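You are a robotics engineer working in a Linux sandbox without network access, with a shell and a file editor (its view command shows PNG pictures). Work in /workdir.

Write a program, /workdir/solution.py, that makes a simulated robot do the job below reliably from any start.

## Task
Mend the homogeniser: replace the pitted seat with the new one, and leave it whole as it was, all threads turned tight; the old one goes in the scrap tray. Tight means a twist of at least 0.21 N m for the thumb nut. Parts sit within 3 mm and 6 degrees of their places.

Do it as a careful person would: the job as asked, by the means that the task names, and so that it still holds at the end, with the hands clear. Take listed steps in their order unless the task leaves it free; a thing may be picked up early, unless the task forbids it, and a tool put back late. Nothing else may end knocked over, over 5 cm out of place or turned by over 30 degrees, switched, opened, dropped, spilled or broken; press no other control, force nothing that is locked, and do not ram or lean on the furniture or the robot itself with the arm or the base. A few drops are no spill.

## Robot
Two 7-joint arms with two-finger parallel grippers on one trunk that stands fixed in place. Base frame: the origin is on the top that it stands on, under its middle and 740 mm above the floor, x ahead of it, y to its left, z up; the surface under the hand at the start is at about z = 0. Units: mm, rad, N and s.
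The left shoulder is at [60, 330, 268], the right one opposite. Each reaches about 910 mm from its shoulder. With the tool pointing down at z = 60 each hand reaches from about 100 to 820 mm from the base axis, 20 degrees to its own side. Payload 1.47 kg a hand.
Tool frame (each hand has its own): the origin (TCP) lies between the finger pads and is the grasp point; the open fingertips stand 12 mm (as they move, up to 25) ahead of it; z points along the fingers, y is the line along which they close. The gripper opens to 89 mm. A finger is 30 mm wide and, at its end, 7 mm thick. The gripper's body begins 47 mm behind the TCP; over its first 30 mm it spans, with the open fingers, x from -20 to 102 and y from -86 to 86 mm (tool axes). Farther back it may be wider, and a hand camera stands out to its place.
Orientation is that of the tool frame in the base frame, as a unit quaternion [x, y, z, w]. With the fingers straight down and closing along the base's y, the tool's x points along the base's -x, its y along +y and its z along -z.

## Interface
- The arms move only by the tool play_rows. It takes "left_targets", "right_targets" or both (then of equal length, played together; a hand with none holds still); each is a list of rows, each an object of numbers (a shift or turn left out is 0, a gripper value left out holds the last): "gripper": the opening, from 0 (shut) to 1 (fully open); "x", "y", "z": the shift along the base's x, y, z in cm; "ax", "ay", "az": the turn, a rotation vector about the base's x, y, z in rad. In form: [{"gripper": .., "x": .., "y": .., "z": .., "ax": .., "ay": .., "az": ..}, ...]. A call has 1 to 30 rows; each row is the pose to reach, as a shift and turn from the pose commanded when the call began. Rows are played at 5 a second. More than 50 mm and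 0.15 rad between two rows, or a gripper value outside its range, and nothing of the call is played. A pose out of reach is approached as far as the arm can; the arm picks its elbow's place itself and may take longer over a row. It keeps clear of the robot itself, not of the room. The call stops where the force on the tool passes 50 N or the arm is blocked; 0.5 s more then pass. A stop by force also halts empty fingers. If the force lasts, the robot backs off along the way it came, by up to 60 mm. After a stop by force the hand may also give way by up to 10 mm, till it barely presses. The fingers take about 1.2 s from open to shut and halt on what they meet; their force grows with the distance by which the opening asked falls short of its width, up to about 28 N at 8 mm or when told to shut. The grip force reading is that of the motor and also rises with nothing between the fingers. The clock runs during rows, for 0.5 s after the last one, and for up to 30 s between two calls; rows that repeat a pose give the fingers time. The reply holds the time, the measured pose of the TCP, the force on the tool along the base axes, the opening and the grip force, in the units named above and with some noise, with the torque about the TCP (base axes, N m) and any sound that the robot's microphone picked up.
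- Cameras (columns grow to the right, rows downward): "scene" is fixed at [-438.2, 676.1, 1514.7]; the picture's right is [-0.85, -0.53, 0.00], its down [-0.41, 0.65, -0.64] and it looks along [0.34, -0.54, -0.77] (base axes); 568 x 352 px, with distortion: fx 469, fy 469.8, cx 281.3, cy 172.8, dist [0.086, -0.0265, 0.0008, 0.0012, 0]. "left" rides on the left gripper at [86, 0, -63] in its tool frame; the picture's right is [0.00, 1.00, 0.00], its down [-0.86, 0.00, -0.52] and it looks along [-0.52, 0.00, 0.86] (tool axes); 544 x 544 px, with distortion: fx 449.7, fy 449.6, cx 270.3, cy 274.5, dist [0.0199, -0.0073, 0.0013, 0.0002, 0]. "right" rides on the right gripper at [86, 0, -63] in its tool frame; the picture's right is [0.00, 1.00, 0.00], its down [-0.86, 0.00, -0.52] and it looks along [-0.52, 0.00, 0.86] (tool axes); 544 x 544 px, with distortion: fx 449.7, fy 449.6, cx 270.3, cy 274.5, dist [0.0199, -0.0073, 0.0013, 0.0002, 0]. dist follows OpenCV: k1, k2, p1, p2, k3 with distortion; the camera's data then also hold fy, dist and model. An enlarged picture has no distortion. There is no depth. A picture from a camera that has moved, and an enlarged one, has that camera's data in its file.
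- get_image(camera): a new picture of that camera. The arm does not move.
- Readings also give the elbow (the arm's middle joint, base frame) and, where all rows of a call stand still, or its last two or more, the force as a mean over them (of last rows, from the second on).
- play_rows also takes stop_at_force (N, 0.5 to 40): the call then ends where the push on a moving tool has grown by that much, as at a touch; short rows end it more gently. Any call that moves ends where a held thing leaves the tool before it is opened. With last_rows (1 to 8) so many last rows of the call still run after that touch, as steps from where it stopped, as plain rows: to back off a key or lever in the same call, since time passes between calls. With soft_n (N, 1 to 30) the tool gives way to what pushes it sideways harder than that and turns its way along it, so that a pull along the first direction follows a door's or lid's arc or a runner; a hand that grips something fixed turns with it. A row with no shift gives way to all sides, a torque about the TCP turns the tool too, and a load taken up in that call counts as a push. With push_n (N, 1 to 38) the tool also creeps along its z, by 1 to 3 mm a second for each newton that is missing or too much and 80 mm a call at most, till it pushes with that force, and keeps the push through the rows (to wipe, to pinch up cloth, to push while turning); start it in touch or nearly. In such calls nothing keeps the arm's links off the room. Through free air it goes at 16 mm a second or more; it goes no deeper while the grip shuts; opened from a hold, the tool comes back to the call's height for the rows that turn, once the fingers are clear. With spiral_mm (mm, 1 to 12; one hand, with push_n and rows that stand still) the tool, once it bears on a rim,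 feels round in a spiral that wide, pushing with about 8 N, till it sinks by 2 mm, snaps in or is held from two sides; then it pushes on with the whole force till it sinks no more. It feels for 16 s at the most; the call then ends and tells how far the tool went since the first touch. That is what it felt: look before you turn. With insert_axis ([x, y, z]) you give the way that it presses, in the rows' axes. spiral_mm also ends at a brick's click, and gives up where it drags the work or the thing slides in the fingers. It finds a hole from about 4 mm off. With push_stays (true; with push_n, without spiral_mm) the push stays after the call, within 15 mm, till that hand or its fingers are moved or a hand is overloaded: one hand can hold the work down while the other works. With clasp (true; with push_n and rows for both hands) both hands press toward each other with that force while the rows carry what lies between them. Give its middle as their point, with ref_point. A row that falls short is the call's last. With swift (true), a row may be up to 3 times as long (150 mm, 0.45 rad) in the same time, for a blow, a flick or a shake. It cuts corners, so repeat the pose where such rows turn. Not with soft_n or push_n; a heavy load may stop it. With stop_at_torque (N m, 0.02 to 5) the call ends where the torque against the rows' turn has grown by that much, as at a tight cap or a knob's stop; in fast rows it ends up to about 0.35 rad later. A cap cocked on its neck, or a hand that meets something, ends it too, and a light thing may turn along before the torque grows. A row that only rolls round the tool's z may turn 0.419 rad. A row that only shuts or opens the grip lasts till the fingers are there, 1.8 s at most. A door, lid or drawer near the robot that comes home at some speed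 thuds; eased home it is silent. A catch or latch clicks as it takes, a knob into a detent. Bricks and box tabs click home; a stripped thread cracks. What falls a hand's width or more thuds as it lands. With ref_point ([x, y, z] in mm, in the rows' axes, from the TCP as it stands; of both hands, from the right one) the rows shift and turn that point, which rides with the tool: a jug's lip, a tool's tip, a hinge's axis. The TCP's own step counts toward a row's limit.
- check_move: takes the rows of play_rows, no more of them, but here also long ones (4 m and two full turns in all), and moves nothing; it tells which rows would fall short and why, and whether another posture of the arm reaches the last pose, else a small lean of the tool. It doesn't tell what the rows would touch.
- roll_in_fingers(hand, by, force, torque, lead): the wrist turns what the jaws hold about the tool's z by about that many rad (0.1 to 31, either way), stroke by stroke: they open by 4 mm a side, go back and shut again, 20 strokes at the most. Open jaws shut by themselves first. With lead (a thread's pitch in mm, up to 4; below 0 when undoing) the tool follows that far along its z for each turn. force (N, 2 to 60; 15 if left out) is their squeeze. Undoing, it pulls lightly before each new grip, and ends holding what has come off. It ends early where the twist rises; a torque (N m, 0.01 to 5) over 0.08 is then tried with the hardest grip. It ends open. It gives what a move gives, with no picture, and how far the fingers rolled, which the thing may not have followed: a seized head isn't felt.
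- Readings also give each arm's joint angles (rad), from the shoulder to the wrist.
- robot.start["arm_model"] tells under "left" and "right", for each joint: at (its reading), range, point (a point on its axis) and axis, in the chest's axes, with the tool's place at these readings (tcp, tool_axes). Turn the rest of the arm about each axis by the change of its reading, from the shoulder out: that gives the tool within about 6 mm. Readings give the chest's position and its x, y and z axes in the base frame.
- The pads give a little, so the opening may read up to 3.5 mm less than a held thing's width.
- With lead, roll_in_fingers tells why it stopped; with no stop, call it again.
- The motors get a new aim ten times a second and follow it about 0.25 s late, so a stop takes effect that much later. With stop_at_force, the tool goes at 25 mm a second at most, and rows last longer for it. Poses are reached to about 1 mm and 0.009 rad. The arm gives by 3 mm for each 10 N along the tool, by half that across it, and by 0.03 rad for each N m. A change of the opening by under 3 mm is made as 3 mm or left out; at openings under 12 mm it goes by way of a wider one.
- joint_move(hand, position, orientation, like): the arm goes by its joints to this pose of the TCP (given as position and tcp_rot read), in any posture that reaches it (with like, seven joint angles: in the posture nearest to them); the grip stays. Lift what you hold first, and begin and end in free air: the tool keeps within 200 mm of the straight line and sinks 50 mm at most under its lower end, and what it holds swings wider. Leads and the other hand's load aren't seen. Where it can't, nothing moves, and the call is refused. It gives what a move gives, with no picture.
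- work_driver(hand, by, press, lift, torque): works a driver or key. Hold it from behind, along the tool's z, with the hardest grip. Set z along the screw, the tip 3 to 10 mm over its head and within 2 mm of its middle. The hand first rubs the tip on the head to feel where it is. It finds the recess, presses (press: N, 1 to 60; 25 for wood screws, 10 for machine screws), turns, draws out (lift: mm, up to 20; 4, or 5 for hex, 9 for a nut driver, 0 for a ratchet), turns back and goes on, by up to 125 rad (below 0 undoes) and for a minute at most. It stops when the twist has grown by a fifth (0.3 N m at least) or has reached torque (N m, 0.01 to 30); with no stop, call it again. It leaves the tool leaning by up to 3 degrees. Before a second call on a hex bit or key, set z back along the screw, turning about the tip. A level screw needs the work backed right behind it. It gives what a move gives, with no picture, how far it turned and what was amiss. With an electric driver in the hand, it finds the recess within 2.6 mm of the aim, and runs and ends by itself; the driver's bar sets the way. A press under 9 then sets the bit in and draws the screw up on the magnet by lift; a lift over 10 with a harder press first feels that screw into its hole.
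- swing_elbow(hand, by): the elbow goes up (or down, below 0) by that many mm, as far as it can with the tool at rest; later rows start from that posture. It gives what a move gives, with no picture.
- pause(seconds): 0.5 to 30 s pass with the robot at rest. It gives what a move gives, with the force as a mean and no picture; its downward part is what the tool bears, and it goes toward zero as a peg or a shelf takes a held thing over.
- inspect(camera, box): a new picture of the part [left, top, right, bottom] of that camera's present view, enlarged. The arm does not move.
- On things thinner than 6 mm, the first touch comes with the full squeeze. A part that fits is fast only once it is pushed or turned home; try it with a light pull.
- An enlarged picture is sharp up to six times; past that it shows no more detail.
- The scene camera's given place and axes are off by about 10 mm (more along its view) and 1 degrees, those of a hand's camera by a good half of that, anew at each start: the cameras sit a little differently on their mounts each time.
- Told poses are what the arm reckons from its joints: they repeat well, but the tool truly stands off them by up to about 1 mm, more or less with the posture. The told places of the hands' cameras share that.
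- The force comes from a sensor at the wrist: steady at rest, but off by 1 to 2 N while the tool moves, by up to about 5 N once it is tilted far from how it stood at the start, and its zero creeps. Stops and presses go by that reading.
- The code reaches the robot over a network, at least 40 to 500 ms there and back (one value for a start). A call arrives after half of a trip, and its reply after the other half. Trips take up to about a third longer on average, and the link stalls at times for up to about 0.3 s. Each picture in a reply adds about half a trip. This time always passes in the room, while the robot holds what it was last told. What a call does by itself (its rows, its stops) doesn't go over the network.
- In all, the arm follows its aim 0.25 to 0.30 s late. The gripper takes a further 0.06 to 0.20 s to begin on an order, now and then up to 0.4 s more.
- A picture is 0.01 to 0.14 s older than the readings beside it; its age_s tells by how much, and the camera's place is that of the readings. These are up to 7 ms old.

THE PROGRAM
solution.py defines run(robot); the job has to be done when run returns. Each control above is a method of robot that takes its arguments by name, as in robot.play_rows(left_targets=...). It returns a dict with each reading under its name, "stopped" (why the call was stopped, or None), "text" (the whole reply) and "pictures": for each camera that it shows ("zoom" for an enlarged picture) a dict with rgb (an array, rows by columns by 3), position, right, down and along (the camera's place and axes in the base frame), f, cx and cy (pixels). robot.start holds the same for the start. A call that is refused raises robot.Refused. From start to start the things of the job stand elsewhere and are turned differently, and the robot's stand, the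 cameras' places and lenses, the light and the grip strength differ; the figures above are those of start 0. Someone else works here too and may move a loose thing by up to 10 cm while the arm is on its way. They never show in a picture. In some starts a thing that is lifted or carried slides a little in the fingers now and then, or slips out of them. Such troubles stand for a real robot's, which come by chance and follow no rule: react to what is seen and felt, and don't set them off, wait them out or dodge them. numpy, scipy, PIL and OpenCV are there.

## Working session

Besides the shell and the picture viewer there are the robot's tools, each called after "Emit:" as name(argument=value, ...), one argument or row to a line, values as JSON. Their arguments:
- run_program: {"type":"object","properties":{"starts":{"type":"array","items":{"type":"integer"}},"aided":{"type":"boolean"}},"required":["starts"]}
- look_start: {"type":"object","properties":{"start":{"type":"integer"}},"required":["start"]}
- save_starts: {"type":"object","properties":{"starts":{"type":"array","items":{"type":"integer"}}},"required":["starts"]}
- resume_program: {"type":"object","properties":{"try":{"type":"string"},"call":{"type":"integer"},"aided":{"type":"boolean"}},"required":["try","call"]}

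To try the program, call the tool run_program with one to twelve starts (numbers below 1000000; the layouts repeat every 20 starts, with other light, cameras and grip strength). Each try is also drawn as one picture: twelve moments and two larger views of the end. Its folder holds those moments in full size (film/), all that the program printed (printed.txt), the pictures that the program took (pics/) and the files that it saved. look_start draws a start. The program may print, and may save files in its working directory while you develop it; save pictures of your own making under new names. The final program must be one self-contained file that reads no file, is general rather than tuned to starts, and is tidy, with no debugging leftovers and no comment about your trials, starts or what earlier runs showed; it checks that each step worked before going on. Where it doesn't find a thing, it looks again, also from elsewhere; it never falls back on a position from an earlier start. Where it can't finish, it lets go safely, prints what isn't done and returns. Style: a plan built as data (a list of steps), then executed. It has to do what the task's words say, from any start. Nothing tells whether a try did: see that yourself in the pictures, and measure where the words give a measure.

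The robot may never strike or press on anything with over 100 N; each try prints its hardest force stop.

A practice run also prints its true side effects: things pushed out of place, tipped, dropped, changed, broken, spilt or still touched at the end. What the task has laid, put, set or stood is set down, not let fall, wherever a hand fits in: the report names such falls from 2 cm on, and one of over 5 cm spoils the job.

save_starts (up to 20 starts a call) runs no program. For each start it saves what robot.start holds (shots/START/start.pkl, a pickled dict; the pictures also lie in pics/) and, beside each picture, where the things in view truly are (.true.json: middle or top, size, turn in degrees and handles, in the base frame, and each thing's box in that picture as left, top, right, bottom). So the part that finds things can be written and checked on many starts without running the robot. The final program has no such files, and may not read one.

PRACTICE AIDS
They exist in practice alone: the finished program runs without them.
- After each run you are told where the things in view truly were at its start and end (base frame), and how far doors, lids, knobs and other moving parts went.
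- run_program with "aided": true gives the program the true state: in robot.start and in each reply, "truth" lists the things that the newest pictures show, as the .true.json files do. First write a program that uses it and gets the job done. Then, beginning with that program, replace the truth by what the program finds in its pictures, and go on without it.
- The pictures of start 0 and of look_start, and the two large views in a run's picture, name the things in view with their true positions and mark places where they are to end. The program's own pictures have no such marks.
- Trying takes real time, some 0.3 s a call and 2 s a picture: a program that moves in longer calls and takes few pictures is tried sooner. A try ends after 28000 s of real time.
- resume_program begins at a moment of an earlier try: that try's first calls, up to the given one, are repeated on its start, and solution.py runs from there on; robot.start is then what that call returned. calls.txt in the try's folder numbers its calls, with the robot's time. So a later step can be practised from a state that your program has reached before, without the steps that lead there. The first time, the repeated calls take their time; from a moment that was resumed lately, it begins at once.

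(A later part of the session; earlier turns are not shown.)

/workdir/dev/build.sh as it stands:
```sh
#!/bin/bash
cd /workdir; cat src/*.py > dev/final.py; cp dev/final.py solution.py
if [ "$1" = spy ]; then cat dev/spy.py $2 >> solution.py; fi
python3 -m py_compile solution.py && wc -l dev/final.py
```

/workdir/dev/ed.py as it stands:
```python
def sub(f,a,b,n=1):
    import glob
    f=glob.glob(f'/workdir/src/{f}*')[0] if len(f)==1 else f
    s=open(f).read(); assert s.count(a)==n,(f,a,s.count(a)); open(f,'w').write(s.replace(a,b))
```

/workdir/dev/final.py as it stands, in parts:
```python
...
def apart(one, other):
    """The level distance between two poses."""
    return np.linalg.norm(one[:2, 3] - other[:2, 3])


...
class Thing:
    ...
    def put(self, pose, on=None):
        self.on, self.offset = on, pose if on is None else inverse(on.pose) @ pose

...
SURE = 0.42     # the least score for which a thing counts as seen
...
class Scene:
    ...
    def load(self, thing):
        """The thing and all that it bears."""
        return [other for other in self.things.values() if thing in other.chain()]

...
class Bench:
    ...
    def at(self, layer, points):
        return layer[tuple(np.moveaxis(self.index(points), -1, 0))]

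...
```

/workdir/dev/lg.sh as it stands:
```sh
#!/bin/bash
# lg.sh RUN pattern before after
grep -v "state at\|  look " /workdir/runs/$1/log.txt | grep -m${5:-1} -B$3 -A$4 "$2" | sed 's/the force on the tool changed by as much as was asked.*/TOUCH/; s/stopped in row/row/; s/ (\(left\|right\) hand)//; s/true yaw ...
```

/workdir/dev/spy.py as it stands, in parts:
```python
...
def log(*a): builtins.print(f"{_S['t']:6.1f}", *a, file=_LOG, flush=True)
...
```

Emit:
run_program(
  starts=[1,2,3,4,6,7,8,16,18,19],
  aided=true,
)

```text
start 1: the program ran to its end; ended at 813 s after 385 calls; force stops 0; side effects: none; picture: runs/048_start1/film.png
truly, at the start (base frame, mm): homogeniser block middle [298.0, -115.0, 61.0], turned -74.0 degrees; new seat middle [348.0, 299.0, 13.0], turned -88.0 degrees; valve guide middle [298.0, -115.0, 44.0], turned -74.0 degrees; valve plunger middle [298.0, -115.0, 77.0], turned -74.0 degrees; yoke middle [298.0, -115.0, 100.0], turned -73.0 degrees; thumb nut middle [287.0, -77.0, 114.0], turned -74.0 degrees; thumb nut middle [309.0, -153.0, 114.0], turned -74.0 degrees; scrap top [330.0, -428.0, 4.0], turned -103.0 degrees; leaflet middle [521.0, -71.0, 133.0], turned -83.0 degrees; scrap tray middle [330.0, -428.0, 9.0], turned -103.0 degrees; wipes pack middle [635.0, -520.0, 38.0], turned -90.0 degrees
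truly, at the end (base frame, mm): homogeniser block middle [298.0, -115.0, 61.0], turned -74.0 degrees; valve guide middle [298.0, -116.0, 44.0], turned -74.0 degrees; valve plunger middle [297.0, -116.0, 77.0], turned -83.0 degrees; valve spring middle [296.0, -116.0, 82.0], turned -74.0 degrees; yoke middle [239.0, 121.0, 6.0], turned -74.0 degrees; thumb nut middle [160.0, -100.0, 9.0], turned -25.0 degrees; thumb nut middle [239.0, 20.0, 9.0], turned 53.0 degrees; pitted seat middle [332.0, -428.0, 13.0], turned 166.0 degrees; scrap top [330.0, -428.0, 4.0], turned -103.0 degrees; scrap tray middle [330.0, -428.0, 9.0], turned -103.0 degrees
674 tossed 1 42 [('guide', 0, [103, 66, 14]), ('plunger', 0, [102, 66, 43]), ('spring', 0, [102, 65, 48])]
812 The homogeniser is mended.

start 2: the program ran to its end; ended at 682 s after 368 calls; force stops 0; side effects: none; picture: runs/048_start2/film.png
truly, at the start (base frame, mm): homogeniser block middle [289.0, -150.0, 61.0], turned -115.0 degrees; valve guide middle [289.0, -150.0, 44.0], turned -115.0 degrees; valve plunger middle [289.0, -150.0, 77.0], turned -115.0 degrees; valve spring middle [289.0, -150.0, 82.0], turned -115.0 degrees; yoke middle [289.0, -150.0, 100.0], turned -115.0 degrees; thumb nut middle [306.0, -114.0, 114.0], turned -115.0 degrees; thumb nut middle [272.0, -186.0, 114.0], turned -115.0 degrees; scrap top [328.0, -466.0, 4.0], turned -99.0 degrees; scrap tray middle [328.0, -466.0, 9.0], turned -99.0 degrees; leaflet middle [505.0, -133.0, 133.0], turned -89.0 degrees; wipes pack middle [585.0, -570.0, 38.0], turned -90.0 degrees
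truly, at the end (base frame, mm): homogeniser block middle [289.0, -150.0, 61.0], turned -115.0 degrees; new seat middle [289.0, -150.0, 33.0], turned 155.0 degrees; valve guide middle [289.0, -150.0, 44.0], turned -115.0 degrees; valve plunger middle [290.0, -150.0, 77.0], turned -117.0 degrees; valve spring middle [289.0, -150.0, 82.0], turned -114.0 degrees; yoke middle [261.0, 122.0, 6.0], turned -115.0 degrees; thumb nut middle [201.0, -58.0, 9.0], turned -154.0 degrees; thumb nut middle [241.0, 22.0, 9.0], turned -170.0 degrees; pitted seat middle [329.0, -468.0, 13.0], turned 142.0 degrees; scrap top [328.0, -466.0, 4.0], turned -99.0 degrees; scrap tray middle [328.0, -466.0, 9.0], turned -99.0 degrees; wipes pack middle [585.0, -570.0, 38.0], turned -90.0 degrees
618 tossed 1 42 [('guide', 0, [119, 71, 14]), ('plunger', 0, [119, 71, 43]), ('spring', 0, [118, 70, 48])]
682 The homogeniser is mended.

start 3: the program ran to its end; ended at 2208 s after 876 calls; force stops 0; side effects: none; picture: runs/048_start3/film.png
truly, at the start (base frame, mm): homogeniser block middle [334.0, -244.0, 61.0], turned -123.0 degrees; new seat middle [349.0, 235.0, 13.0], turned -88.0 degrees; valve guide middle [334.0, -244.0, 44.0], turned -123.0 degrees; valve plunger middle [334.0, -244.0, 77.0], turned -123.0 degrees; yoke middle [334.0, -244.0, 100.0], turned -123.0 degrees; thumb nut middle [356.0, -211.0, 114.0], turned -123.0 degrees; thumb nut middle [312.0, -277.0, 114.0], turned -123.0 degrees; scrap top [372.0, -533.0, 4.0], turned -64.0 degrees; leaflet middle [583.0, -127.0, 133.0], turned -98.0 degrees; scrap tray middle [372.0, -533.0, 9.0], turned -64.0 degrees; spares tray middle [357.0, 235.0, 9.0], turned -88.0 degrees
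truly, at the end (base frame, mm): homogeniser block middle [334.0, -244.0, 61.0], turned -123.0 degrees; new seat middle [333.0, -244.0, 33.0], turned -86.0 degrees; valve guide middle [221.0, -237.0, 24.0], turned -127.0 degrees; valve plunger middle [189.0, -209.0, 12.0], turned -127.0 degrees; valve spring middle [173.0, -195.0, 10.0], turned -135.0 degrees; yoke middle [200.0, -60.0, 6.0], turned -123.0 degrees; thumb nut middle [262.0, -139.0, 9.0], turned 97.0 degrees; thumb nut middle [321.0, -80.0, 9.0], turned -158.0 degrees; pitted seat middle [373.0, -534.0, 13.0], turned 146.0 degrees; scrap top [372.0, -533.0, 4.0], turned -64.0 degrees; scrap tray middle [372.0, -533.0, 9.0], turned -64.0 degrees
607 tossed 0 [-22.  27.] [('guide', 127, [221, -237, 24]), ('plunger', 95, [189, -209, 12]), ('spring', 92, [173, -195, 10])]
787 fit guide: the guide is nowhere to be seen
986 fit guide: the guide is nowhere to be seen
1190 fit guide: the guide is nowhere to be seen
1392 fit guide: the guide is nowhere to be seen
1588 fit guide: the guide is nowhere to be seen
1807 fit guide: the guide is nowhere to be seen
2039 fit guide: the guide is nowhere to be seen
2194 fit guide: the guide is nowhere to be seen
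2208 Not done: fit guide; fit plunger; fit spring

start 4: the program ran to its end; ended at 3971 s after 1269 calls; force stops 0; side effects: none; picture: runs/048_start4/film.png
truly, at the start (base frame, mm): homogeniser block middle [326.0, -195.0, 61.0], turned -59.0 degrees; valve guide middle [326.0, -195.0, 44.0], turned -59.0 degrees; valve plunger middle [326.0, -195.0, 77.0], turned -59.0 degrees; valve spring middle [326.0, -195.0, 82.0], turned -59.0 degrees; yoke middle [326.0, -195.0, 100.0], turned -59.0 degrees; thumb nut middle [305.0, -161.0, 114.0], turned -59.0 degrees; thumb nut middle [347.0, -230.0, 114.0], turned -59.0 degrees; scrap top [376.0, -442.0, 4.0], turned -55.0 degrees; leaflet middle [552.0, 26.0, 133.0], turned -86.0 degrees; scrap tray middle [376.0, -442.0, 9.0], turned -55.0 degrees; wipes pack middle [635.0, -520.0, 38.0], turned -90.0 degrees
truly, at the end (base frame, mm): homogeniser block middle [326.0, -195.0, 61.0], turned -59.0 degrees; new seat middle [326.0, -195.0, 33.0], turned 133.0 degrees; valve guide middle [436.0, -105.0, 14.0], turned -91.0 degrees; valve plunger middle [376.0, -60.0, 11.0], turned 89.0 degrees; valve spring middle [325.0, -71.0, 12.0], turned 96.0 degrees; yoke middle [461.0, -321.0, 6.0], turned -59.0 degrees; thumb nut middle [301.0, -19.0, 9.0], turned -92.0 degrees; pitted seat middle [376.0, -441.0, 13.0], turned 1.0 degrees; scrap top [376.0, -442.0, 4.0], turned -55.0 degrees; scrap tray middle [376.0, -442.0, 9.0], turned -55.0 degrees
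590 scrap pitted seat: the pitted seat slipped out of the fingers
680 fit new seat: the new seat slipped out of the fingers
895 fit new seat: no hand gets a close look at the new seat
1032 fit new seat: the fingers met something on their way to the new seat
1221 tossed 0 [-17.  18.] [('guide', 180, [436, -105, 14]), ('plunger', 102, [376, -58, 11]), ('spring', 0, [325, -71, 12])]
1767 fit guide: no hand gets a close look at the plunger
1901 fit guide: the plunger is nowhere to be seen
2346 fit guide: the fingers missed the plunger
2602 fit guide: the plunger is nowhere to be seen
3077 fit guide: the plunger is nowhere to be seen
3392 fit guide: the plunger is nowhere to be seen
3593 fit guide: the plunger is nowhere to be seen
3951 fit guide: the plunger is nowhere to be seen
3970 Not done: fit guide; fit plunger; fit spring

start 6: the program ran to its end; ended at 1479 s after 709 calls; force stops 0; side effects: none; picture: runs/048_start6/film.png
truly, at the start (base frame, mm): homogeniser block middle [223.0, -121.0, 61.0], turned -91.0 degrees; new seat middle [331.0, 217.0, 13.0], turned -93.0 degrees; valve guide middle [223.0, -121.0, 44.0], turned -91.0 degrees; valve plunger middle [223.0, -121.0, 77.0], turned -91.0 degrees; yoke middle [223.0, -121.0, 100.0], turned -91.0 degrees; thumb nut middle [224.0, -81.0, 114.0], turned -91.0 degrees; thumb nut middle [222.0, -161.0, 114.0], turned -91.0 degrees; scrap top [272.0, -617.0, 4.0], turned -109.0 degrees; leaflet middle [496.0, -107.0, 133.0], turned -94.0 degrees; scrap tray middle [272.0, -617.0, 9.0], turned -109.0 degrees
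truly, at the end (base frame, mm): homogeniser block middle [223.0, -121.0, 61.0], turned -91.0 degrees; new seat middle [224.0, -121.0, 33.0], turned -150.0 degrees; valve guide middle [171.0, -145.0, 30.0], turned -95.0 degrees; valve plunger middle [97.0, -148.0, 12.0], turned -76.0 degrees; valve spring middle [72.0, -152.0, 10.0], turned 98.0 degrees; yoke middle [160.0, 101.0, 6.0], turned -91.0 degrees; thumb nut middle [260.0, 81.0, 9.0], turned -18.0 degrees; thumb nut middle [220.0, 20.0, 9.0], turned 24.0 degrees; pitted seat middle [273.0, -620.0, 13.0], turned 130.0 degrees; scrap top [273.0, -618.0, 4.0], turned -109.0 degrees; scrap tray middle [273.0, -618.0, 9.0], turned -109.0 degrees; wipes pack middle [585.0, -620.0, 38.0], turned -90.0 degrees
617 tossed 0 [ 17. -28.] [('guide', 90, [171, -145, 30]), ('plunger', 96, [97, -148, 12]), ('spring', 90, [72, -152, 10])]
711 fit guide: the guide is nowhere to be seen
809 fit guide: the guide is nowhere to be seen
906 fit guide: the guide is nowhere to be seen
1003 fit guide: the guide is nowhere to be seen
1107 fit guide: the guide is nowhere to be seen
1274 fit guide: the guide is nowhere to be seen
1372 fit guide: the guide is nowhere to be seen
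1471 fit guide: the guide is nowhere to be seen
1479 Not done: fit guide; fit plunger; fit spring

start 7: the program ran to its end; ended at 1488 s after 675 calls; force stops 0; side effects: none; picture: runs/048_start7/film.png
truly, at the start (base frame, mm): homogeniser block middle [336.0, -179.0, 61.0], turned -136.0 degrees; new seat middle [373.0, 222.0, 13.0], turned -91.0 degrees; valve guide middle [336.0, -179.0, 44.0], turned -136.0 degrees; valve plunger middle [337.0, -179.0, 77.0], turned -136.0 degrees; valve spring middle [337.0, -179.0, 82.0], turned -136.0 degrees; yoke middle [337.0, -179.0, 100.0], turned -136.0 degrees; thumb nut middle [365.0, -151.0, 114.0], turned -136.0 degrees; thumb nut middle [308.0, -207.0, 114.0], turned -136.0 degrees; scrap top [347.0, -598.0, 4.0], turned -123.0 degrees; leaflet middle [598.0, -262.0, 133.0], turned -89.0 degrees; spares tray middle [381.0, 221.0, 9.0], turned -91.0 degrees; glove pack middle [635.0, 270.0, 38.0], turned -90.0 degrees; scrap tray middle [347.0, -598.0, 9.0], turned -123.0 degrees
truly, at the end (base frame, mm): homogeniser block middle [336.0, -179.0, 61.0], turned -136.0 degrees; new seat middle [336.0, -179.0, 33.0], turned 167.0 degrees; valve guide middle [397.0, -224.0, 24.0], turned -136.0 degrees; valve plunger middle [438.0, -247.0, 13.0], turned -110.0 degrees; valve spring middle [443.0, -248.0, 12.0], turned -110.0 degrees; yoke middle [320.0, 1.0, 6.0], turned -135.0 degrees; thumb nut middle [260.0, -78.0, 9.0], turned 126.0 degrees; thumb nut middle [361.0, -319.0, 9.0], turned 58.0 degrees; pitted seat middle [348.0, -599.0, 13.0], turned 146.0 degrees; scrap top [347.0, -599.0, 4.0], turned -123.0 degrees; scrap tray middle [347.0, -599.0, 9.0], turned -123.0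 degrees
608 tossed 0 [ 10. -16.] [('guide', 132, [397, -224, 24]), ('plunger', 90, [438, -247, 13]), ('spring', 90, [443, -248, 12])]
753 fit guide: the guide is nowhere to be seen
851 fit guide: the guide is nowhere to be seen
957 fit guide: the guide is nowhere to be seen
1064 fit guide: the guide is nowhere to be seen
1171 fit guide: the guide is nowhere to be seen
1276 fit guide: the guide is nowhere to be seen
1380 fit guide: the guide is nowhere to be seen
1478 fit guide: the guide is nowhere to be seen
1488 Not done: fit guide; fit plunger; fit spring

start 8: the program ran to its end; ended at 791 s after 372 calls; force stops 0; side effects: none; picture: runs/048_start8/film.png
truly, at the start (base frame, mm): homogeniser block middle [324.0, 252.0, 61.0], turned -95.0 degrees; new seat middle [372.0, 560.0, 13.0], turned -92.0 degrees; valve guide middle [324.0, 252.0, 44.0], turned -95.0 degrees; valve plunger middle [324.0, 252.0, 77.0], turned -95.0 degrees; valve spring middle [325.0, 252.0, 82.0], turned -95.0 degrees; yoke middle [325.0, 252.0, 100.0], turned -95.0 degrees; thumb nut middle [328.0, 292.0, 114.0], turned -95.0 degrees; thumb nut middle [321.0, 212.0, 114.0], turned -95.0 degrees; scrap top [317.0, -265.0, 4.0], turned -84.0 degrees; spares tray middle [380.0, 559.0, 9.0], turned -92.0 degrees; leaflet middle [555.0, 217.0, 133.0], turned -87.0 degrees; glove pack middle [635.0, 620.0, 38.0], turned -90.0 degrees
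truly, at the end (base frame, mm): homogeniser block middle [324.0, 252.0, 61.0], turned -95.0 degrees; valve guide middle [325.0, 251.0, 44.0], turned -94.0 degrees; valve plunger middle [324.0, 251.0, 77.0], turned -89.0 degrees; valve spring middle [325.0, 251.0, 82.0], turned -42.0 degrees; yoke middle [301.0, -1.0, 6.0], turned -94.0 degrees; thumb nut middle [241.0, 99.0, 9.0], turned 34.0 degrees; thumb nut middle [321.0, 100.0, 9.0], turned -32.0 degrees; pitted seat middle [318.0, -264.0, 13.0], turned -174.0 degrees; scrap top [318.0, -264.0, 4.0], turned -84.0 degrees; spares tray middle [380.0, 559.0, 9.0], turned -92.0 degrees; folded blue t-shirt middle [149.0, -712.0, 29.0], turned -89.0 degrees; folded blue t-shirt middle [156.0, -709.0, 9.0], turned -91.0 degrees
702 tossed 1 -42 [('guide', 0, [164, 5, 14]), ('plunger', 0, [164, 4, 43]), ('spring', 0, [164, 4, 48])]
791 The homogeniser is mended.

start 16: the program ran to its end; ended at 1135 s after 478 calls; force stops 0; side effects: none; picture: runs/048_start16/film.png
truly, at the start (base frame, mm): homogeniser block middle [234.0, -141.0, 61.0], turned -119.0 degrees; new seat middle [344.0, 163.0, 13.0], turned -89.0 degrees; valve guide middle [234.0, -141.0, 44.0], turned -119.0 degrees; valve plunger middle [234.0, -141.0, 77.0], turned -119.0 degrees; valve spring middle [234.0, -141.0, 82.0], turned -119.0 degrees; yoke middle [235.0, -141.0, 100.0], turned -119.0 degrees; thumb nut middle [254.0, -106.0, 114.0], turned -119.0 degrees; thumb nut middle [215.0, -176.0, 114.0], turned -119.0 degrees; scrap top [391.0, -604.0, 4.0], turned -67.0 degrees; scrap tray middle [391.0, -604.0, 9.0], turned -67.0 degrees; leaflet middle [529.0, -238.0, 133.0], turned -81.0 degrees;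 spares tray middle [352.0, 163.0, 9.0], turned -89.0 degrees
truly, at the end (base frame, mm): homogeniser block middle [232.0, -142.0, 61.0], turned -121.0 degrees; new seat middle [231.0, -142.0, 33.0], turned 179.0 degrees; valve guide middle [327.0, -187.0, 19.0], turned -127.0 degrees; valve plunger middle [369.0, -214.0, 11.0], turned -130.0 degrees; valve spring middle [373.0, -218.0, 10.0], turned -123.0 degrees; yoke middle [321.0, -340.0, 6.0], turned -119.0 degrees; thumb nut middle [240.0, 21.0, 9.0], turned -92.0 degrees; thumb nut middle [325.0, -240.0, 9.0], turned 179.0 degrees; pitted seat middle [392.0, -607.0, 13.0], turned 143.0 degrees; scrap top [391.0, -605.0, 4.0], turned -67.0 degrees; scrap tray middle [391.0, -605.0, 9.0], turned -67.0 degrees
617 tossed 0 [ -4. -20.] [('guide', 90, [303, -174, 19]), ('plunger', 98, [346, -201, 12]), ('spring', 95, [351, -204, 10])]
712 fit guide: the guide still lies on its side
764 fit guide: the guide still lies on its side
811 fit guide: the guide still lies on its side
865 fit guide: the guide still lies on its side
920 fit guide: the guide still lies on its side
983 fit guide: the guide still lies on its side
1048 fit guide: the guide still lies on its side
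1103 fit guide: the guide still lies on its side
1135 Not done: fit guide; fit plunger; fit spring

start 18: the program ran to its end; ended at 640 s after 356 calls; force stops 0; side effects: none; picture: runs/048_start18/film.png
truly, at the start (base frame, mm): homogeniser block middle [296.0, 233.0, 61.0], turned -102.0 degrees; new seat middle [313.0, 528.0, 13.0], turned -87.0 degrees; valve guide middle [296.0, 233.0, 44.0], turned -102.0 degrees; valve plunger middle [297.0, 233.0, 77.0], turned -102.0 degrees; valve spring middle [297.0, 233.0, 82.0], turned -102.0 degrees; yoke middle [297.0, 233.0, 100.0], turned -102.0 degrees; thumb nut middle [305.0, 272.0, 114.0], turned -102.0 degrees; thumb nut middle [288.0, 193.0, 114.0], turned -102.0 degrees; scrap top [323.0, -277.0, 4.0], turned -96.0 degrees; leaflet middle [540.0, 52.0, 133.0], turned -80.0 degrees; spares tray middle [321.0, 528.0, 9.0], turned -87.0 degrees; glove pack middle [585.0, 570.0, 38.0], turned -90.0 degrees; scrap tray middle [323.0, -277.0, 9.0], turned -96.0 degrees
truly, at the end (base frame, mm): homogeniser block middle [296.0, 233.0, 61.0], turned -102.0 degrees; valve guide middle [296.0, 232.0, 44.0], turned -102.0 degrees; valve plunger middle [296.0, 232.0, 77.0], turned -100.0 degrees; valve spring middle [297.0, 232.0, 82.0], turned -100.0 degrees; thumb nut middle [341.0, 381.0, 9.0], turned -54.0 degrees; spares tray middle [321.0, 528.0, 9.0], turned -87.0 degrees; glove pack middle [585.0, 570.0, 38.0], turned -90.0 degrees
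580 tossed 1 42 [('guide', 0, [330, -27, 14]), ('plunger', 0, [330, -27, 43]), ('spring', 0, [330, -27, 48])]
640 The homogeniser is mended.

start 19: the program ran to its end; ended at 777 s after 387 calls; force stops 0; side effects: none; picture: runs/048_start19/film.png
truly, at the start (base frame, mm): homogeniser block middle [157.0, 72.0, 61.0], turned -126.0 degrees; new seat middle [300.0, 305.0, 13.0], turned -93.0 degrees; valve guide middle [157.0, 72.0, 44.0], turned -126.0 degrees; valve plunger middle [157.0, 72.0, 77.0], turned -126.0 degrees; valve spring middle [157.0, 72.0, 82.0], turned -127.0 degrees; yoke middle [157.0, 72.0, 100.0], turned -126.0 degrees; thumb nut middle [181.0, 105.0, 114.0], turned -126.0 degrees; thumb nut middle [133.0, 40.0, 114.0], turned -126.0 degrees; scrap top [322.0, -457.0, 4.0], turned -73.0 degrees; leaflet middle [545.0, -2.0, 133.0], turned -91.0 degrees; spares tray middle [308.0, 305.0, 9.0], turned -93.0 degrees; glove pack middle [585.0, 370.0, 38.0], turned -90.0 degrees; scrap tray middle [322.0, -457.0, 9.0], turned -73.0 degrees
truly, at the end (base frame, mm): homogeniser block middle [157.0, 72.0, 61.0], turned -126.0 degrees; new seat middle [157.0, 72.0, 33.0], turned 144.0 degrees; valve guide middle [157.0, 73.0, 44.0], turned -127.0 degrees; valve plunger middle [157.0, 73.0, 77.0], turned -126.0 degrees; valve spring middle [157.0, 73.0, 82.0], turned -121.0 degrees; yoke middle [240.0, -120.0, 6.0], turned -126.0 degrees; thumb nut middle [241.0, -19.0, 9.0], turned 20.0 degrees; thumb nut middle [280.0, 40.0, 9.0], turned 108.0 degrees; pitted seat middle [323.0, -458.0, 13.0], turned 167.0 degrees; scrap top [322.0, -457.0, 4.0], turned -73.0 degrees; scrap tray middle [322.0, -457.0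, 9.0], turned -73.0 degrees; wipes pack middle [585.0, -570.0, 38.0], turned -90.0 degrees
633 tossed 1 42 [('guide', 0, [272, -177, 14]), ('plunger', 0, [271, -177, 43]), ('spring', 0, [270, -176, 48])]
777 The homogeniser is mended.
```

```bash
cd /workdir; W=150 dev/lg.sh 048_start4 "PRINT fit new seat: the new seat slipped" 2 260 | grep -v CHECK | sed "s/\['head pan.*//; s/ F\[[^]]*\] Tz[-0-9.]*//" | awk '$1<1130' | grep -v "see new seat 0\.[012]" | head -120
```

```text
 673.2 #303 l play1 [325.1,-195.1,161.1] h-59 g23.9 J[29,32,43,93,-24,63,19] 
 680.1 #304 l play30 [324.9,-194.8,86.5] h-59 g0.0 J[31,38,39,97,-28,54,22] row 30: the held thing left the tool; the commande
 680.1 PRINT fit new seat: the new seat slipped out of the fingers
 680.1 STEP free_hand cpu 82
 682.1 #305 l play1 [324.8,-194.7,86.5] h-59 g40.0 J[31,38,39,98,-28,54,22] 
 683.4 #306 l play1 [325.5,-193.9,86.0] h-59 g40.0 J[31,38,39,97,-28,55,21] 
 686.2 #307 l play9 [326.1,-194.2,189.2] h-59 g40.0 J[30,30,42,91,-21,67,17] 
 686.2 STEP fit new seat cpu 82
 693.8 #309 l play30 [328.3,381.4,343.1] h-17 g40.0 J[-8,-40,-2,132,-1,88,-27] 
 697.2 #310 l play12 [330.1,620.8,399.7] h0 g40.0 J[-18,-16,-24,103,-6,91,-41] 
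 703.6 #312 r play24 [325.1,-195.7,189.6] h-28 g41.6 J[9,-34,17,153,11,60,46] 
 703.6 see block 0.78 (325.8,-195.0,0.0 y-59.7 t0.0) err [-0.2 0. -0.5] ty -59.0 tilt 0 
 703.6 see new seat 0.54 (201.5,-34.1,12.0 y44.1 t90.0) err [-117.9 167. -24. ] ty 100.0 tilt 90 
 703.6 see new seat 0.51 (336.6,-194.9,41.6 y-167.1 t87.2) err [ 1.8 -1.5 6. ] ty 100.0 tilt 90 
 703.6 see new seat 0.31 (325.7,-195.3,22.7 y-59.7 t0.0) err [-0.3 -0.3 -4.3] ty 100.0 tilt 90 
 723.8 #315 r play23 [207.6,-27.5,130.2] h43 g41.6 J[36,-20,29,152,13,46,11] 
 723.8 see new seat 0.39 (255.0,-141.7,19.4 y-155.1 t58.0) err [-77.4 49.2 -11.9] ty 100.0 tilt 90 
 738.5 #318 r play15 [190.1,-27.4,260.1] h0 g88.8 J[28,-50,44,147,11,62,59] 
 738.5 see new seat 0.31 (-0.3,36.8,-0.0 y44.1 t0.0) err [-326.3 231.8 -27. ] ty 100.0 tilt 90 
 738.5 see new seat 0.76 (-3.1,-4.3,12.0 y-97.8 t90.0) err [-329.5 181.7 -24. ] ty 100.0 tilt 90 
 750.9 #321 r play30 [334.7,-577.5,395.4] h1 g88.8 J[17,-31,-42,109,-19,93,-23] 
 752.3 #322 r play2 [329.3,-619.6,400.1] h0 g88.8 J[19,-26,-49,103,-19,95,-29] 
 767.5 #339 l play30 [221.8,40.2,281.0] h-0 g88.3 J[4,-65,50,143,32,72,33] 
 769.3 #340 l play4 [190.4,-13.4,259.4] h-0 g88.3 J[3,-66,60,138,36,70,41] 
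 771.4 #341 l swin0 [190.5,-13.0,259.1] h-0 g88.3 J[50,-29,29,140,-12,60,82] ['left: row 1']
 771.4 see new seat 0.30 (13.5,-18.3,0.0 y-97.8 t0.0) err [-312.5 176.7 -27. ] ty 100.0 tilt 90 
 771.4 see new seat 0.58 (6.6,22.4,12.0 y65.8 t90.0) err [-317.9 226.3 -24. ] ty 100.0 tilt 90 
 771.4 see new seat 0.51 (307.7,-126.7,19.4 y-179.9 t85.0) err [-25.8 63.4 -15.8] ty 100.0 tilt 90 
 788.0 #359 l play3 [189.9,30.9,259.4] h-0 g88.3 J[53,-39,25,147,-10,61,77] 
 788.0 see new seat 0.70 (6.5,6.8,12.0 y98.9 t90.0) err [-320.1 210.8 -24. ] ty 100.0 tilt 90 
 799.1 #362 l play30 [334.6,579.1,395.2] h-0 g88.3 J[45,-50,-50,107,-37,105,-5] 
 800.5 #363 l play2 [330.5,620.1,399.5] h-0 g88.3 J[47,-47,-55,100,-39,107,-11] 
 802.7 #364 l swin0 [330.2,619.9,399.9] h-0 g88.3 J[-21,-16,-21,103,-5,91,-42] ['left: row 1']
 817.7 #381 r play30 [221.1,-36.9,280.8] h0 g88.8 J[27,-46,37,144,8,63,55] 
 819.5 #382 r play4 [189.6,16.0,260.1] h1 g88.8 J[24,-41,50,140,8,60,65] 
 819.5 see new seat 0.54 (-3.4,-21.0,12.0 y-175.8 t90.0) err [-330. 165. -24.] ty 100.0 tilt 90 
 819.5 see new seat 0.51 (307.8,-144.9,41.6 y-144.1 t95.2) err [-10.4 54.6 4.8] ty 100.0 tilt 90 
 833.2 #385 r play30 [337.6,-536.6,386.7] h1 g88.8 J[16,-36,-36,116,-19,91,-17] 
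 835.0 #386 r play4 [329.7,-619.7,399.8] h0 g88.8 J[19,-26,-49,103,-19,95,-29] 
 850.4 #403 l play30 [231.4,40.8,280.5] h-0 g88.3 J[1,-66,50,142,34,72,30] 
 852.4 #404 l play5 [190.4,-30.1,259.5] h0 g88.3 J[-1,-66,63,135,38,71,41] 
 854.5 #405 l swin0 [190.4,-29.9,259.2] h0 g88.3 J[51,-25,28,137,-15,60,85] ['left: row 1']
 854.5 see new seat 0.54 (6.6,-7.4,12.0 y48.0 t90.0) err [-318.7 178.7 -24. ] ty 100.0 tilt 90 
 854.5 see new seat 0.49 (307.1,-125.9,20.5 y-152.2 t86.8) err [-26.4 64.2 -15. ] ty 100.0 tilt 90 
 854.5 see new seat 0.38 (325.8,-194.7,24.0 y-59.7 t0.0) err [-0.2 0.3 -3. ] ty 100.0 tilt 90 
 870.2 #423 l play1 [190.3,-16.2,259.1] h0 g88.3 J[52,-28,28,140,-14,60,83] 
 870.2 see new seat 0.51 (307.0,-126.2,20.5 y-149.8 t86.5) err [-26.6 63.9 -14.9] ty 100.0 tilt 90 
 870.2 see new seat 0.44 (325.8,-194.4,16.5 y-59.7 t0.0) err [ -0.2 0.6 -10.5] ty 100.0 tilt 90 
 884.3 #426 l play30 [338.9,537.1,387.2] h-0 g88.3 J[42,-51,-45,113,-34,102,0] 
 886.1 #427 l play4 [330.4,620.2,399.8] h-0 g88.3 J[46,-46,-56,100,-38,106,-11] 
 888.0 #428 l swin0 [330.3,619.9,399.4] h-0 g88.3 J[4,-20,-40,103,-12,92,-35] ['left: row 1']
 895.1 #430 r play26 [298.8,-131.0,187.7] h120 g42.1 J[64,-32,-23,151,-14,60,-69] 
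 895.1 see new seat 0.38 (553.9,-388.3,0.0 y-149.8 t0.0) err [ 227.9 -193.3 -27. ] ty 100.0 tilt 90 
 895.1 see new seat 0.47 (530.5,-372.2,12.0 y146.4 t90.0) err [ 210.8 -170.8 -24. ] ty 100.0 tilt 90 
 895.1 see new seat 0.50 (306.7,-126.3,20.5 y-148.0 t89.1) err [-26.8 63.7 -15.4] ty 100.0 tilt 90 
 895.1 PRINT fit new seat: no hand gets a close look at the new seat
 895.1 STEP free_hand cpu 150
 907.9 #432 r play1 [298.9,-131.0,187.9] h120 g54.1 J[64,-32,-23,151,-14,60,-69] 
 909.1 #433 r play1 [298.9,-131.0,187.9] h120 g54.1 J[64,-32,-23,151,-14,60,-69] 
 910.4 #434 r play1 [298.8,-131.0,190.2] h120 g54.1 J[64,-32,-23,151,-14,60,-69] 
 910.4 STEP fit new seat cpu 150
 916.5 #436 r play21 [536.3,-365.6,130.0] h120 g42.1 J[57,19,-64,123,22,51,-141] 
 929.7 #439 r play30 [501.5,-336.8,283.1] h17 g88.8 J[39,-28,-38,136,-16,46,-6] 
 931.7 #440 r play5 [496.0,-364.9,259.4] h1 g88.8 J[31,-29,-34,143,-23,37,12] 
 931.7 see new seat 0.30 (589.7,-397.0,12.0 y-27.5 t90.0) err [ 254.7 -202.7 -24. ] ty 100.0 tilt 90 
 931.7 see new seat 0.56 (337.3,-275.4,19.4 y-133.7 t65.5) err [ 4.5 -85. -12.9] ty 100.0 tilt 90 
 946.6 #443 r play23 [329.5,-279.3,129.6] h-59 g42.1 J[21,-32,-12,163,-8,49,76] 
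 946.6 see new seat 0.48 (344.5,-264.2,19.4 y23.1 t80.5) err [ 26.3 -64.9 -15.1] ty 100.0 tilt 90 
 962.1 #446 r play6 [352.5,-259.0,188.1] h-44 g42.1 J[26,-32,-12,153,-7,59,64] 
 962.1 see new seat 0.47 (378.4,-252.3,25.8 y102.6 t67.1) err [ 48.3 -50.1 -6.7] ty 100.0 tilt 90 
 975.6 #449 r play4 [374.1,-244.3,129.9] h-45 g42.1 J[27,-20,-12,154,-6,46,64] 
 975.6 see new seat 0.33 (379.9,-243.0,20.5 y-132.8 t85.6) err [ 46. -52.2 -14.8] ty 100.0 tilt 90 
 993.1 #452 r play15 [334.2,-244.4,260.0] h1 g88.8 J[35,-62,-9,163,-23,58,37] 
 993.1 see new seat 0.31 (483.6,-175.6,12.0 y-91.3 t90.0) err [156.6 10.5 -24. ] ty 100.0 tilt 90 
 993.1 see new seat 0.45 (317.6,-196.0,41.6 y-161.2 t100.2) err [0.3 0.9 4. ] ty 100.0 tilt 90 
 993.1 see new seat 0.37 (325.8,-194.9,30.0 y-59.7 t0.0) err [-0.2 0.1 3. ] ty 100.0 tilt 90 
1005.3 #455 r play10 [325.4,-194.0,189.6] h-29 g42.1 J[34,-33,-6,153,-4,59,60] 
1005.3 see block 0.75 (325.5,-195.0,0.0 y-59.9 t0.0) err [-0.5 -0. -0.5] ty -59.0 tilt 0 
1005.3 see new seat 0.40 (87.0,-277.4,12.0 y-23.5 t90.0) err [-247.6 -79.6 -24. ] ty 100.0 tilt 90 
1005.3 see new seat 0.49 (336.2,-194.6,41.6 y-111.3 t89.8) err [ 1.3 -1.4 5.6] ty 100.0 tilt 90 
1023.6 #458 r play30 [330.1,-200.8,189.9] h120 g48.1 J[73,-48,-53,150,-21,65,-80] 
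1026.2 #459 r play8 [333.1,-205.9,189.8] h121 g48.1 J[75,-52,-63,148,-16,66,-88] 
1027.8 #460 r play3 [333.2,-206.2,114.8] h121 g48.1 J[80,-47,-77,153,-21,54,-93] 
1031.7 #461 r play22 [333.0,-206.2,84.6] h120 g48.1 J[84,-45,-83,155,-23,48,-94] row 14: TOUCH
1031.7 PRINT fit new seat: the fingers met something on their way to the new seat
1031.7 STEP free_hand cpu 217
1033.1 #462 r play1 [333.2,-206.1,84.6] h120 g60.0 J[85,-45,-84,155,-23,48,-94] 
1034.3 #463 r play1 [333.2,-206.1,84.6] h120 g60.0 J[84,-45,-84,155,-23,48,-94] 
1037.2 #464 r play9 [332.5,-206.1,190.2] h120 g60.0 J[74,-51,-63,148,-15,66,-89] 
1037.2 STEP fit new seat cpu 217
1045.0 #466 r play30 [328.1,-197.1,188.2] h13 g42.1 J[42,-37,-14,156,-12,56,24] 
1047.8 #467 r play9 [327.2,-195.5,188.4] h-30 g42.1 J[33,-32,-6,153,-3,59,59] 
1047.8 see new seat 0.46 (88.1,-276.8,12.0 y157.4 t90.0) err [-246.6 -79.6 -24. ] ty 100.0 tilt 90 
1047.8 see new seat 0.55 (337.2,-194.8,41.6 y7.9 t97.2) err [ 2.4 -1. 4.5] ty 100.0 tilt 90 
1065.3 #470 r play30 [327.8,-195.3,188.3] h83 g48.1 J[57,-36,-28,152,-18,62,-40] 
1066.7 #471 r play2 [328.5,-194.9,187.5] h90 g48.1 J[59,-36,-30,152,-19,62,-47] 
1068.1 #472 r play2 [328.3,-195.2,154.1] h90 g48.1 J[58,-33,-32,156,-20,55,-47] 
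1075.1 #473 r play30 [328.0,-195.3,80.8] h90 g48.1 J[60,-21,-36,161,-20,37,-49] 
1078.3 #474 r play11 [328.6,-195.0,53.9] h90 g48.1 J[62,-14,-39,162,-17,30,-51] 
1080.1 #475 r play1 [327.4,-194.9,55.7] h90 g17.9 J[61,-14,-38,163,-18,30,-51] 
1085.3 #476 r play21 [328.3,-195.1,156.3] h90 g17.9 J[59,-33,-32,155,-20,56,-47] 
1091.8 #479 r play21 [238.3,20.1,58.4] h30 g17.9 J[76,15,-18,128,17,57,16] 
1094.6 #481 r play3 [238.9,20.1,39.5] h30 g17.9 J[75,18,-17,128,18,54,14] 
1096.8 #482 r play8 [237.8,19.9,29.7] h30 g17.9 J[75,19,-17,128,19,53,14] row 6: TOUCH
1098.5 #483 r play1 [237.8,19.9,29.7] h30 g42.1 J[75,19,-17,128,19,53,14] 
1100.2 #484 r play4 [238.0,19.8,69.9] h30 g42.1 J[75,13,-17,128,16,58,17] 
1104.2 #486 r play10 [233.3,16.9,129.9] h61 g42.1 J[77,-8,-14,143,-2,45,4] 
1104.2 see new seat 0.63 (241.5,32.4,12.0 y-14.6 t90.0) err [ 0. -0.4 0. ] ty 31.0 tilt 90 
1115.0 #489 r play16 [252.2,15.3,130.3] h121 g48.1 J[107,-18,-56,151,26,31,-92] 
1116.4 #490 r swin0 [252.2,15.1,130.1] h121 g48.1 J[96,-14,-45,151,34,33,-98] ['right: row 1']
1118.2 #491 r play3 [252.3,15.4,62.0] h120 g48.1 J[103,4,-51,148,64,34,-124] 
1121.8 #492 r play13 [252.0,15.1,30.8] h120 g48.1 J[100,13,-47,147,76,37,-134] 
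1123.5 #493 r play1 [251.9,15.0,30.7] h120 g23.7 J[100,13,-47,147,76,37,-134] 
1125.7 #494 r play6 [251.6,14.9,60.2] h120 g23.7 J[102,4,-49,149,65,34,-125] 
```

```bash
cd /workdir; cat > /tmp/s.py <<'E'
import pickle,numpy as np,cv2
ims=[]
for r,ts in (('3',(607,)),('4',(1221,1400)),('6',(617,)),('7',(608,)),('16',(617,))):
  S=pickle.load(open(f'runs/048_start{r}/log.pkl','rb'))
  for t in ts:
    s=min(S,key=lambda s:abs(s['t']-t)); im=np.ascontiguousarray(s['pic']['rgb'][...,::-1]).astype(np.uint8); cv2.putText(im,f"{r}: {s['t']:.0f}",(5,20),0,0.7,(0,255,255),2); ims.append(im)
cv2.imwrite('/tmp/v.png',np.vstack([np.hstack(ims[:3]),np.hstack(ims[3:])]))
E
python3 /tmp/s.py
```

```text
(no output)
```

View /tmp/v.png

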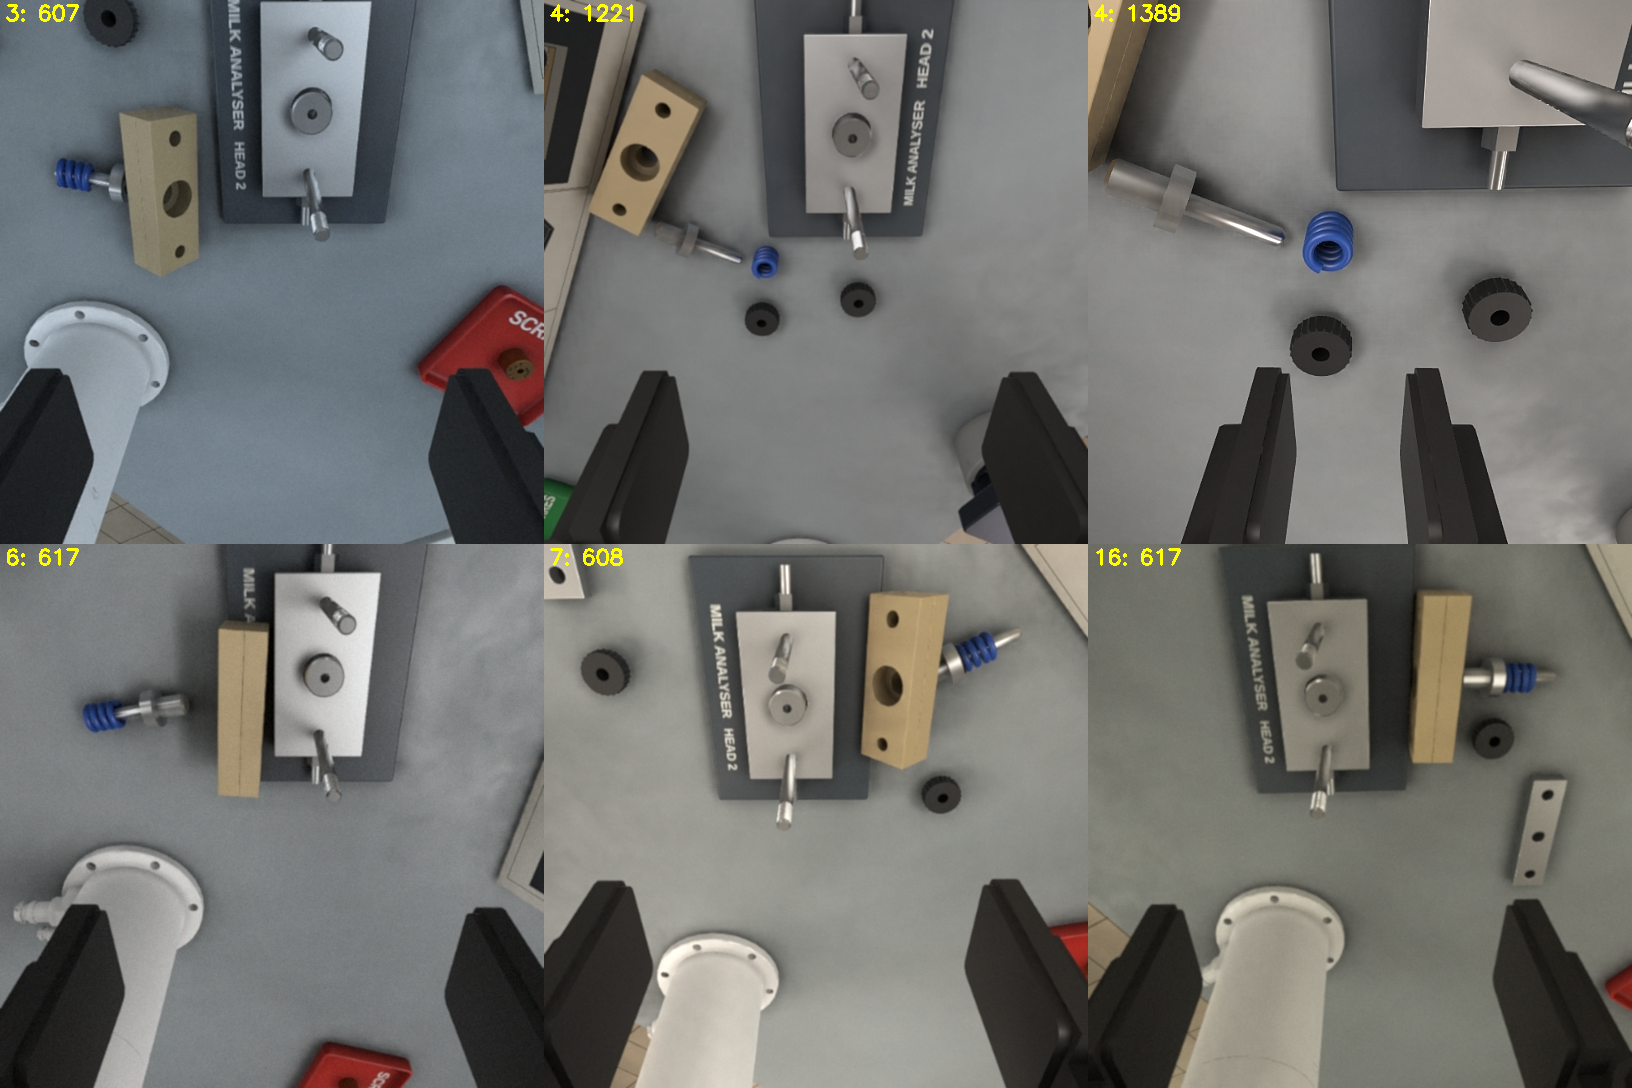

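```bash
cd /workdir; cp -r src dev/src_048; cat > /tmp/e.py <<'E'
import sys; sys.path.insert(0,'/workdir/dev')
from ed import sub
sub('3','''        self.dead_ends = []  ''','''        self.last_known = None                  # its pose when it was last seen for sure or let go
        self.dead_ends = []  ''')
sub('3','''    def chain(self):''','''    def surprise(self, pose):
        """What speaks against a find at that pose: things roll, or are moved, only so far."""
        return 0.0 if self.last_known is None else np.clip(apart(pose, self.last_known) - 80, 0, 150) / 1000

    def chain(self):''')
sub('4','''            thing.put(pose, thing.on)
        return score > SURE''','''            thing.put(pose, thing.on)
            thing.last_known = pose
        return score > SURE''')
sub('4','''finds.append((score - doubt, pose, None))''','''finds.append((score - doubt - thing.surprise(pose), pose, None))''')
sub('4','''        return self.at(ndimage.binary_dilation(self.bare, iterations=4), rays).all(1)
''','''        return self.at(ndimage.binary_dilation(self.bare, iterations=4), rays).all(1) & ~self.at(self.robot, spots)
''')
sub('5','''        thing.fallen |= fallen
''','''        thing.fallen, thing.last_known = thing.fallen or fallen, thing.pose
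''')
sub('6','''        x, y, _ = thing.centre
        stations''','''        x, y = (thing.pose if thing.last_known is None else thing.last_known)[:2, 3]
        stations''')
E
python3 /tmp/e.py; grep -n "last_known" src/*.py; grep "state at" runs/048_start4/log.txt | awk '$1>600 && $1<700'
```

```text
src/3_things.py:21:        self.last_known = None                  # its pose when it was last seen for sure or let go
src/3_things.py:74:        return 0.0 if self.last_known is None else np.clip(apart(pose, self.last_known) - 80, 0, 150) / 1000
src/4_scene.py:111:            thing.last_known = pose
src/5_hand.py:159:        thing.fallen, thing.last_known = thing.fallen or fallen, thing.pose
src/6_job.py:176:        x, y = (thing.pose if thing.last_known is None else thing.last_known)[:2, 3]
 639.2    state at call 287
 686.2    state at call 307
```

```bash
cd /workdir; ls; ls dev src; dev/build.sh; wc -l solution.py; awk 'length>120' dev/final.py; diff -r dev/src_048 src
```

```text
__pycache__
dev
last.sh
log.txt
mont.py
pics
runs
shots
solution.py
src
start0
summ.py
dev:
build.sh
dims.py
e1.py
e2.py
e3.py
e4.py
e5.py
e6.py
e7.py
e8.py
ed.py
final.py
head.py
lg.sh
lib0.py
off.py
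old_vision.py
probe.py
resume.py
show.py
slips.py
spy.py
src_019
src_025
src_039
src_043
src_048
t1.py
t10.py
t11.py
t12.py
t13.py
t14.py
t15.py
t16.py
t17.py
t18.py
t2.py
t3.py
t4.py
t5.py
t6.py
t7.py
t8.py
t9.py
tip.py
tw.sh
view.py

src:
0_head.py
1_geometry.py
2_vision.py
3_things.py
4_scene.py
5_hand.py
6_job.py
7_plan.py
1560 dev/final.py
1560 solution.py
diff -r dev/src_048/3_things.py src/3_things.py
20a21
>         self.last_known = None                  # its pose when it was last seen for sure or let go
69a71,74
> 
>     def surprise(self, pose):
>         """What speaks against a find at that pose: things roll, or are moved, only so far."""
>         return 0.0 if self.last_known is None else np.clip(apart(pose, self.last_known) - 80, 0, 150) / 1000
diff -r dev/src_048/4_scene.py src/4_scene.py
110a111
>             thing.last_known = pose
123c124
<                     finds.append((score - doubt, pose, None))
---
>                     finds.append((score - doubt - thing.surprise(pose), pose, None))
175c176
<         return self.at(ndimage.binary_dilation(self.bare, iterations=4), rays).all(1)
---
>         return self.at(ndimage.binary_dilation(self.bare, iterations=4), rays).all(1) & ~self.at(self.robot, spots)
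diff -r dev/src_048/5_hand.py src/5_hand.py
159c159
<         thing.fallen |= fallen
---
>         thing.fallen, thing.last_known = thing.fallen or fallen, thing.pose
diff -r dev/src_048/6_job.py src/6_job.py
176c176
<         x, y, _ = thing.centre
---
>         x, y = (thing.pose if thing.last_known is None else thing.last_known)[:2, 3]
```

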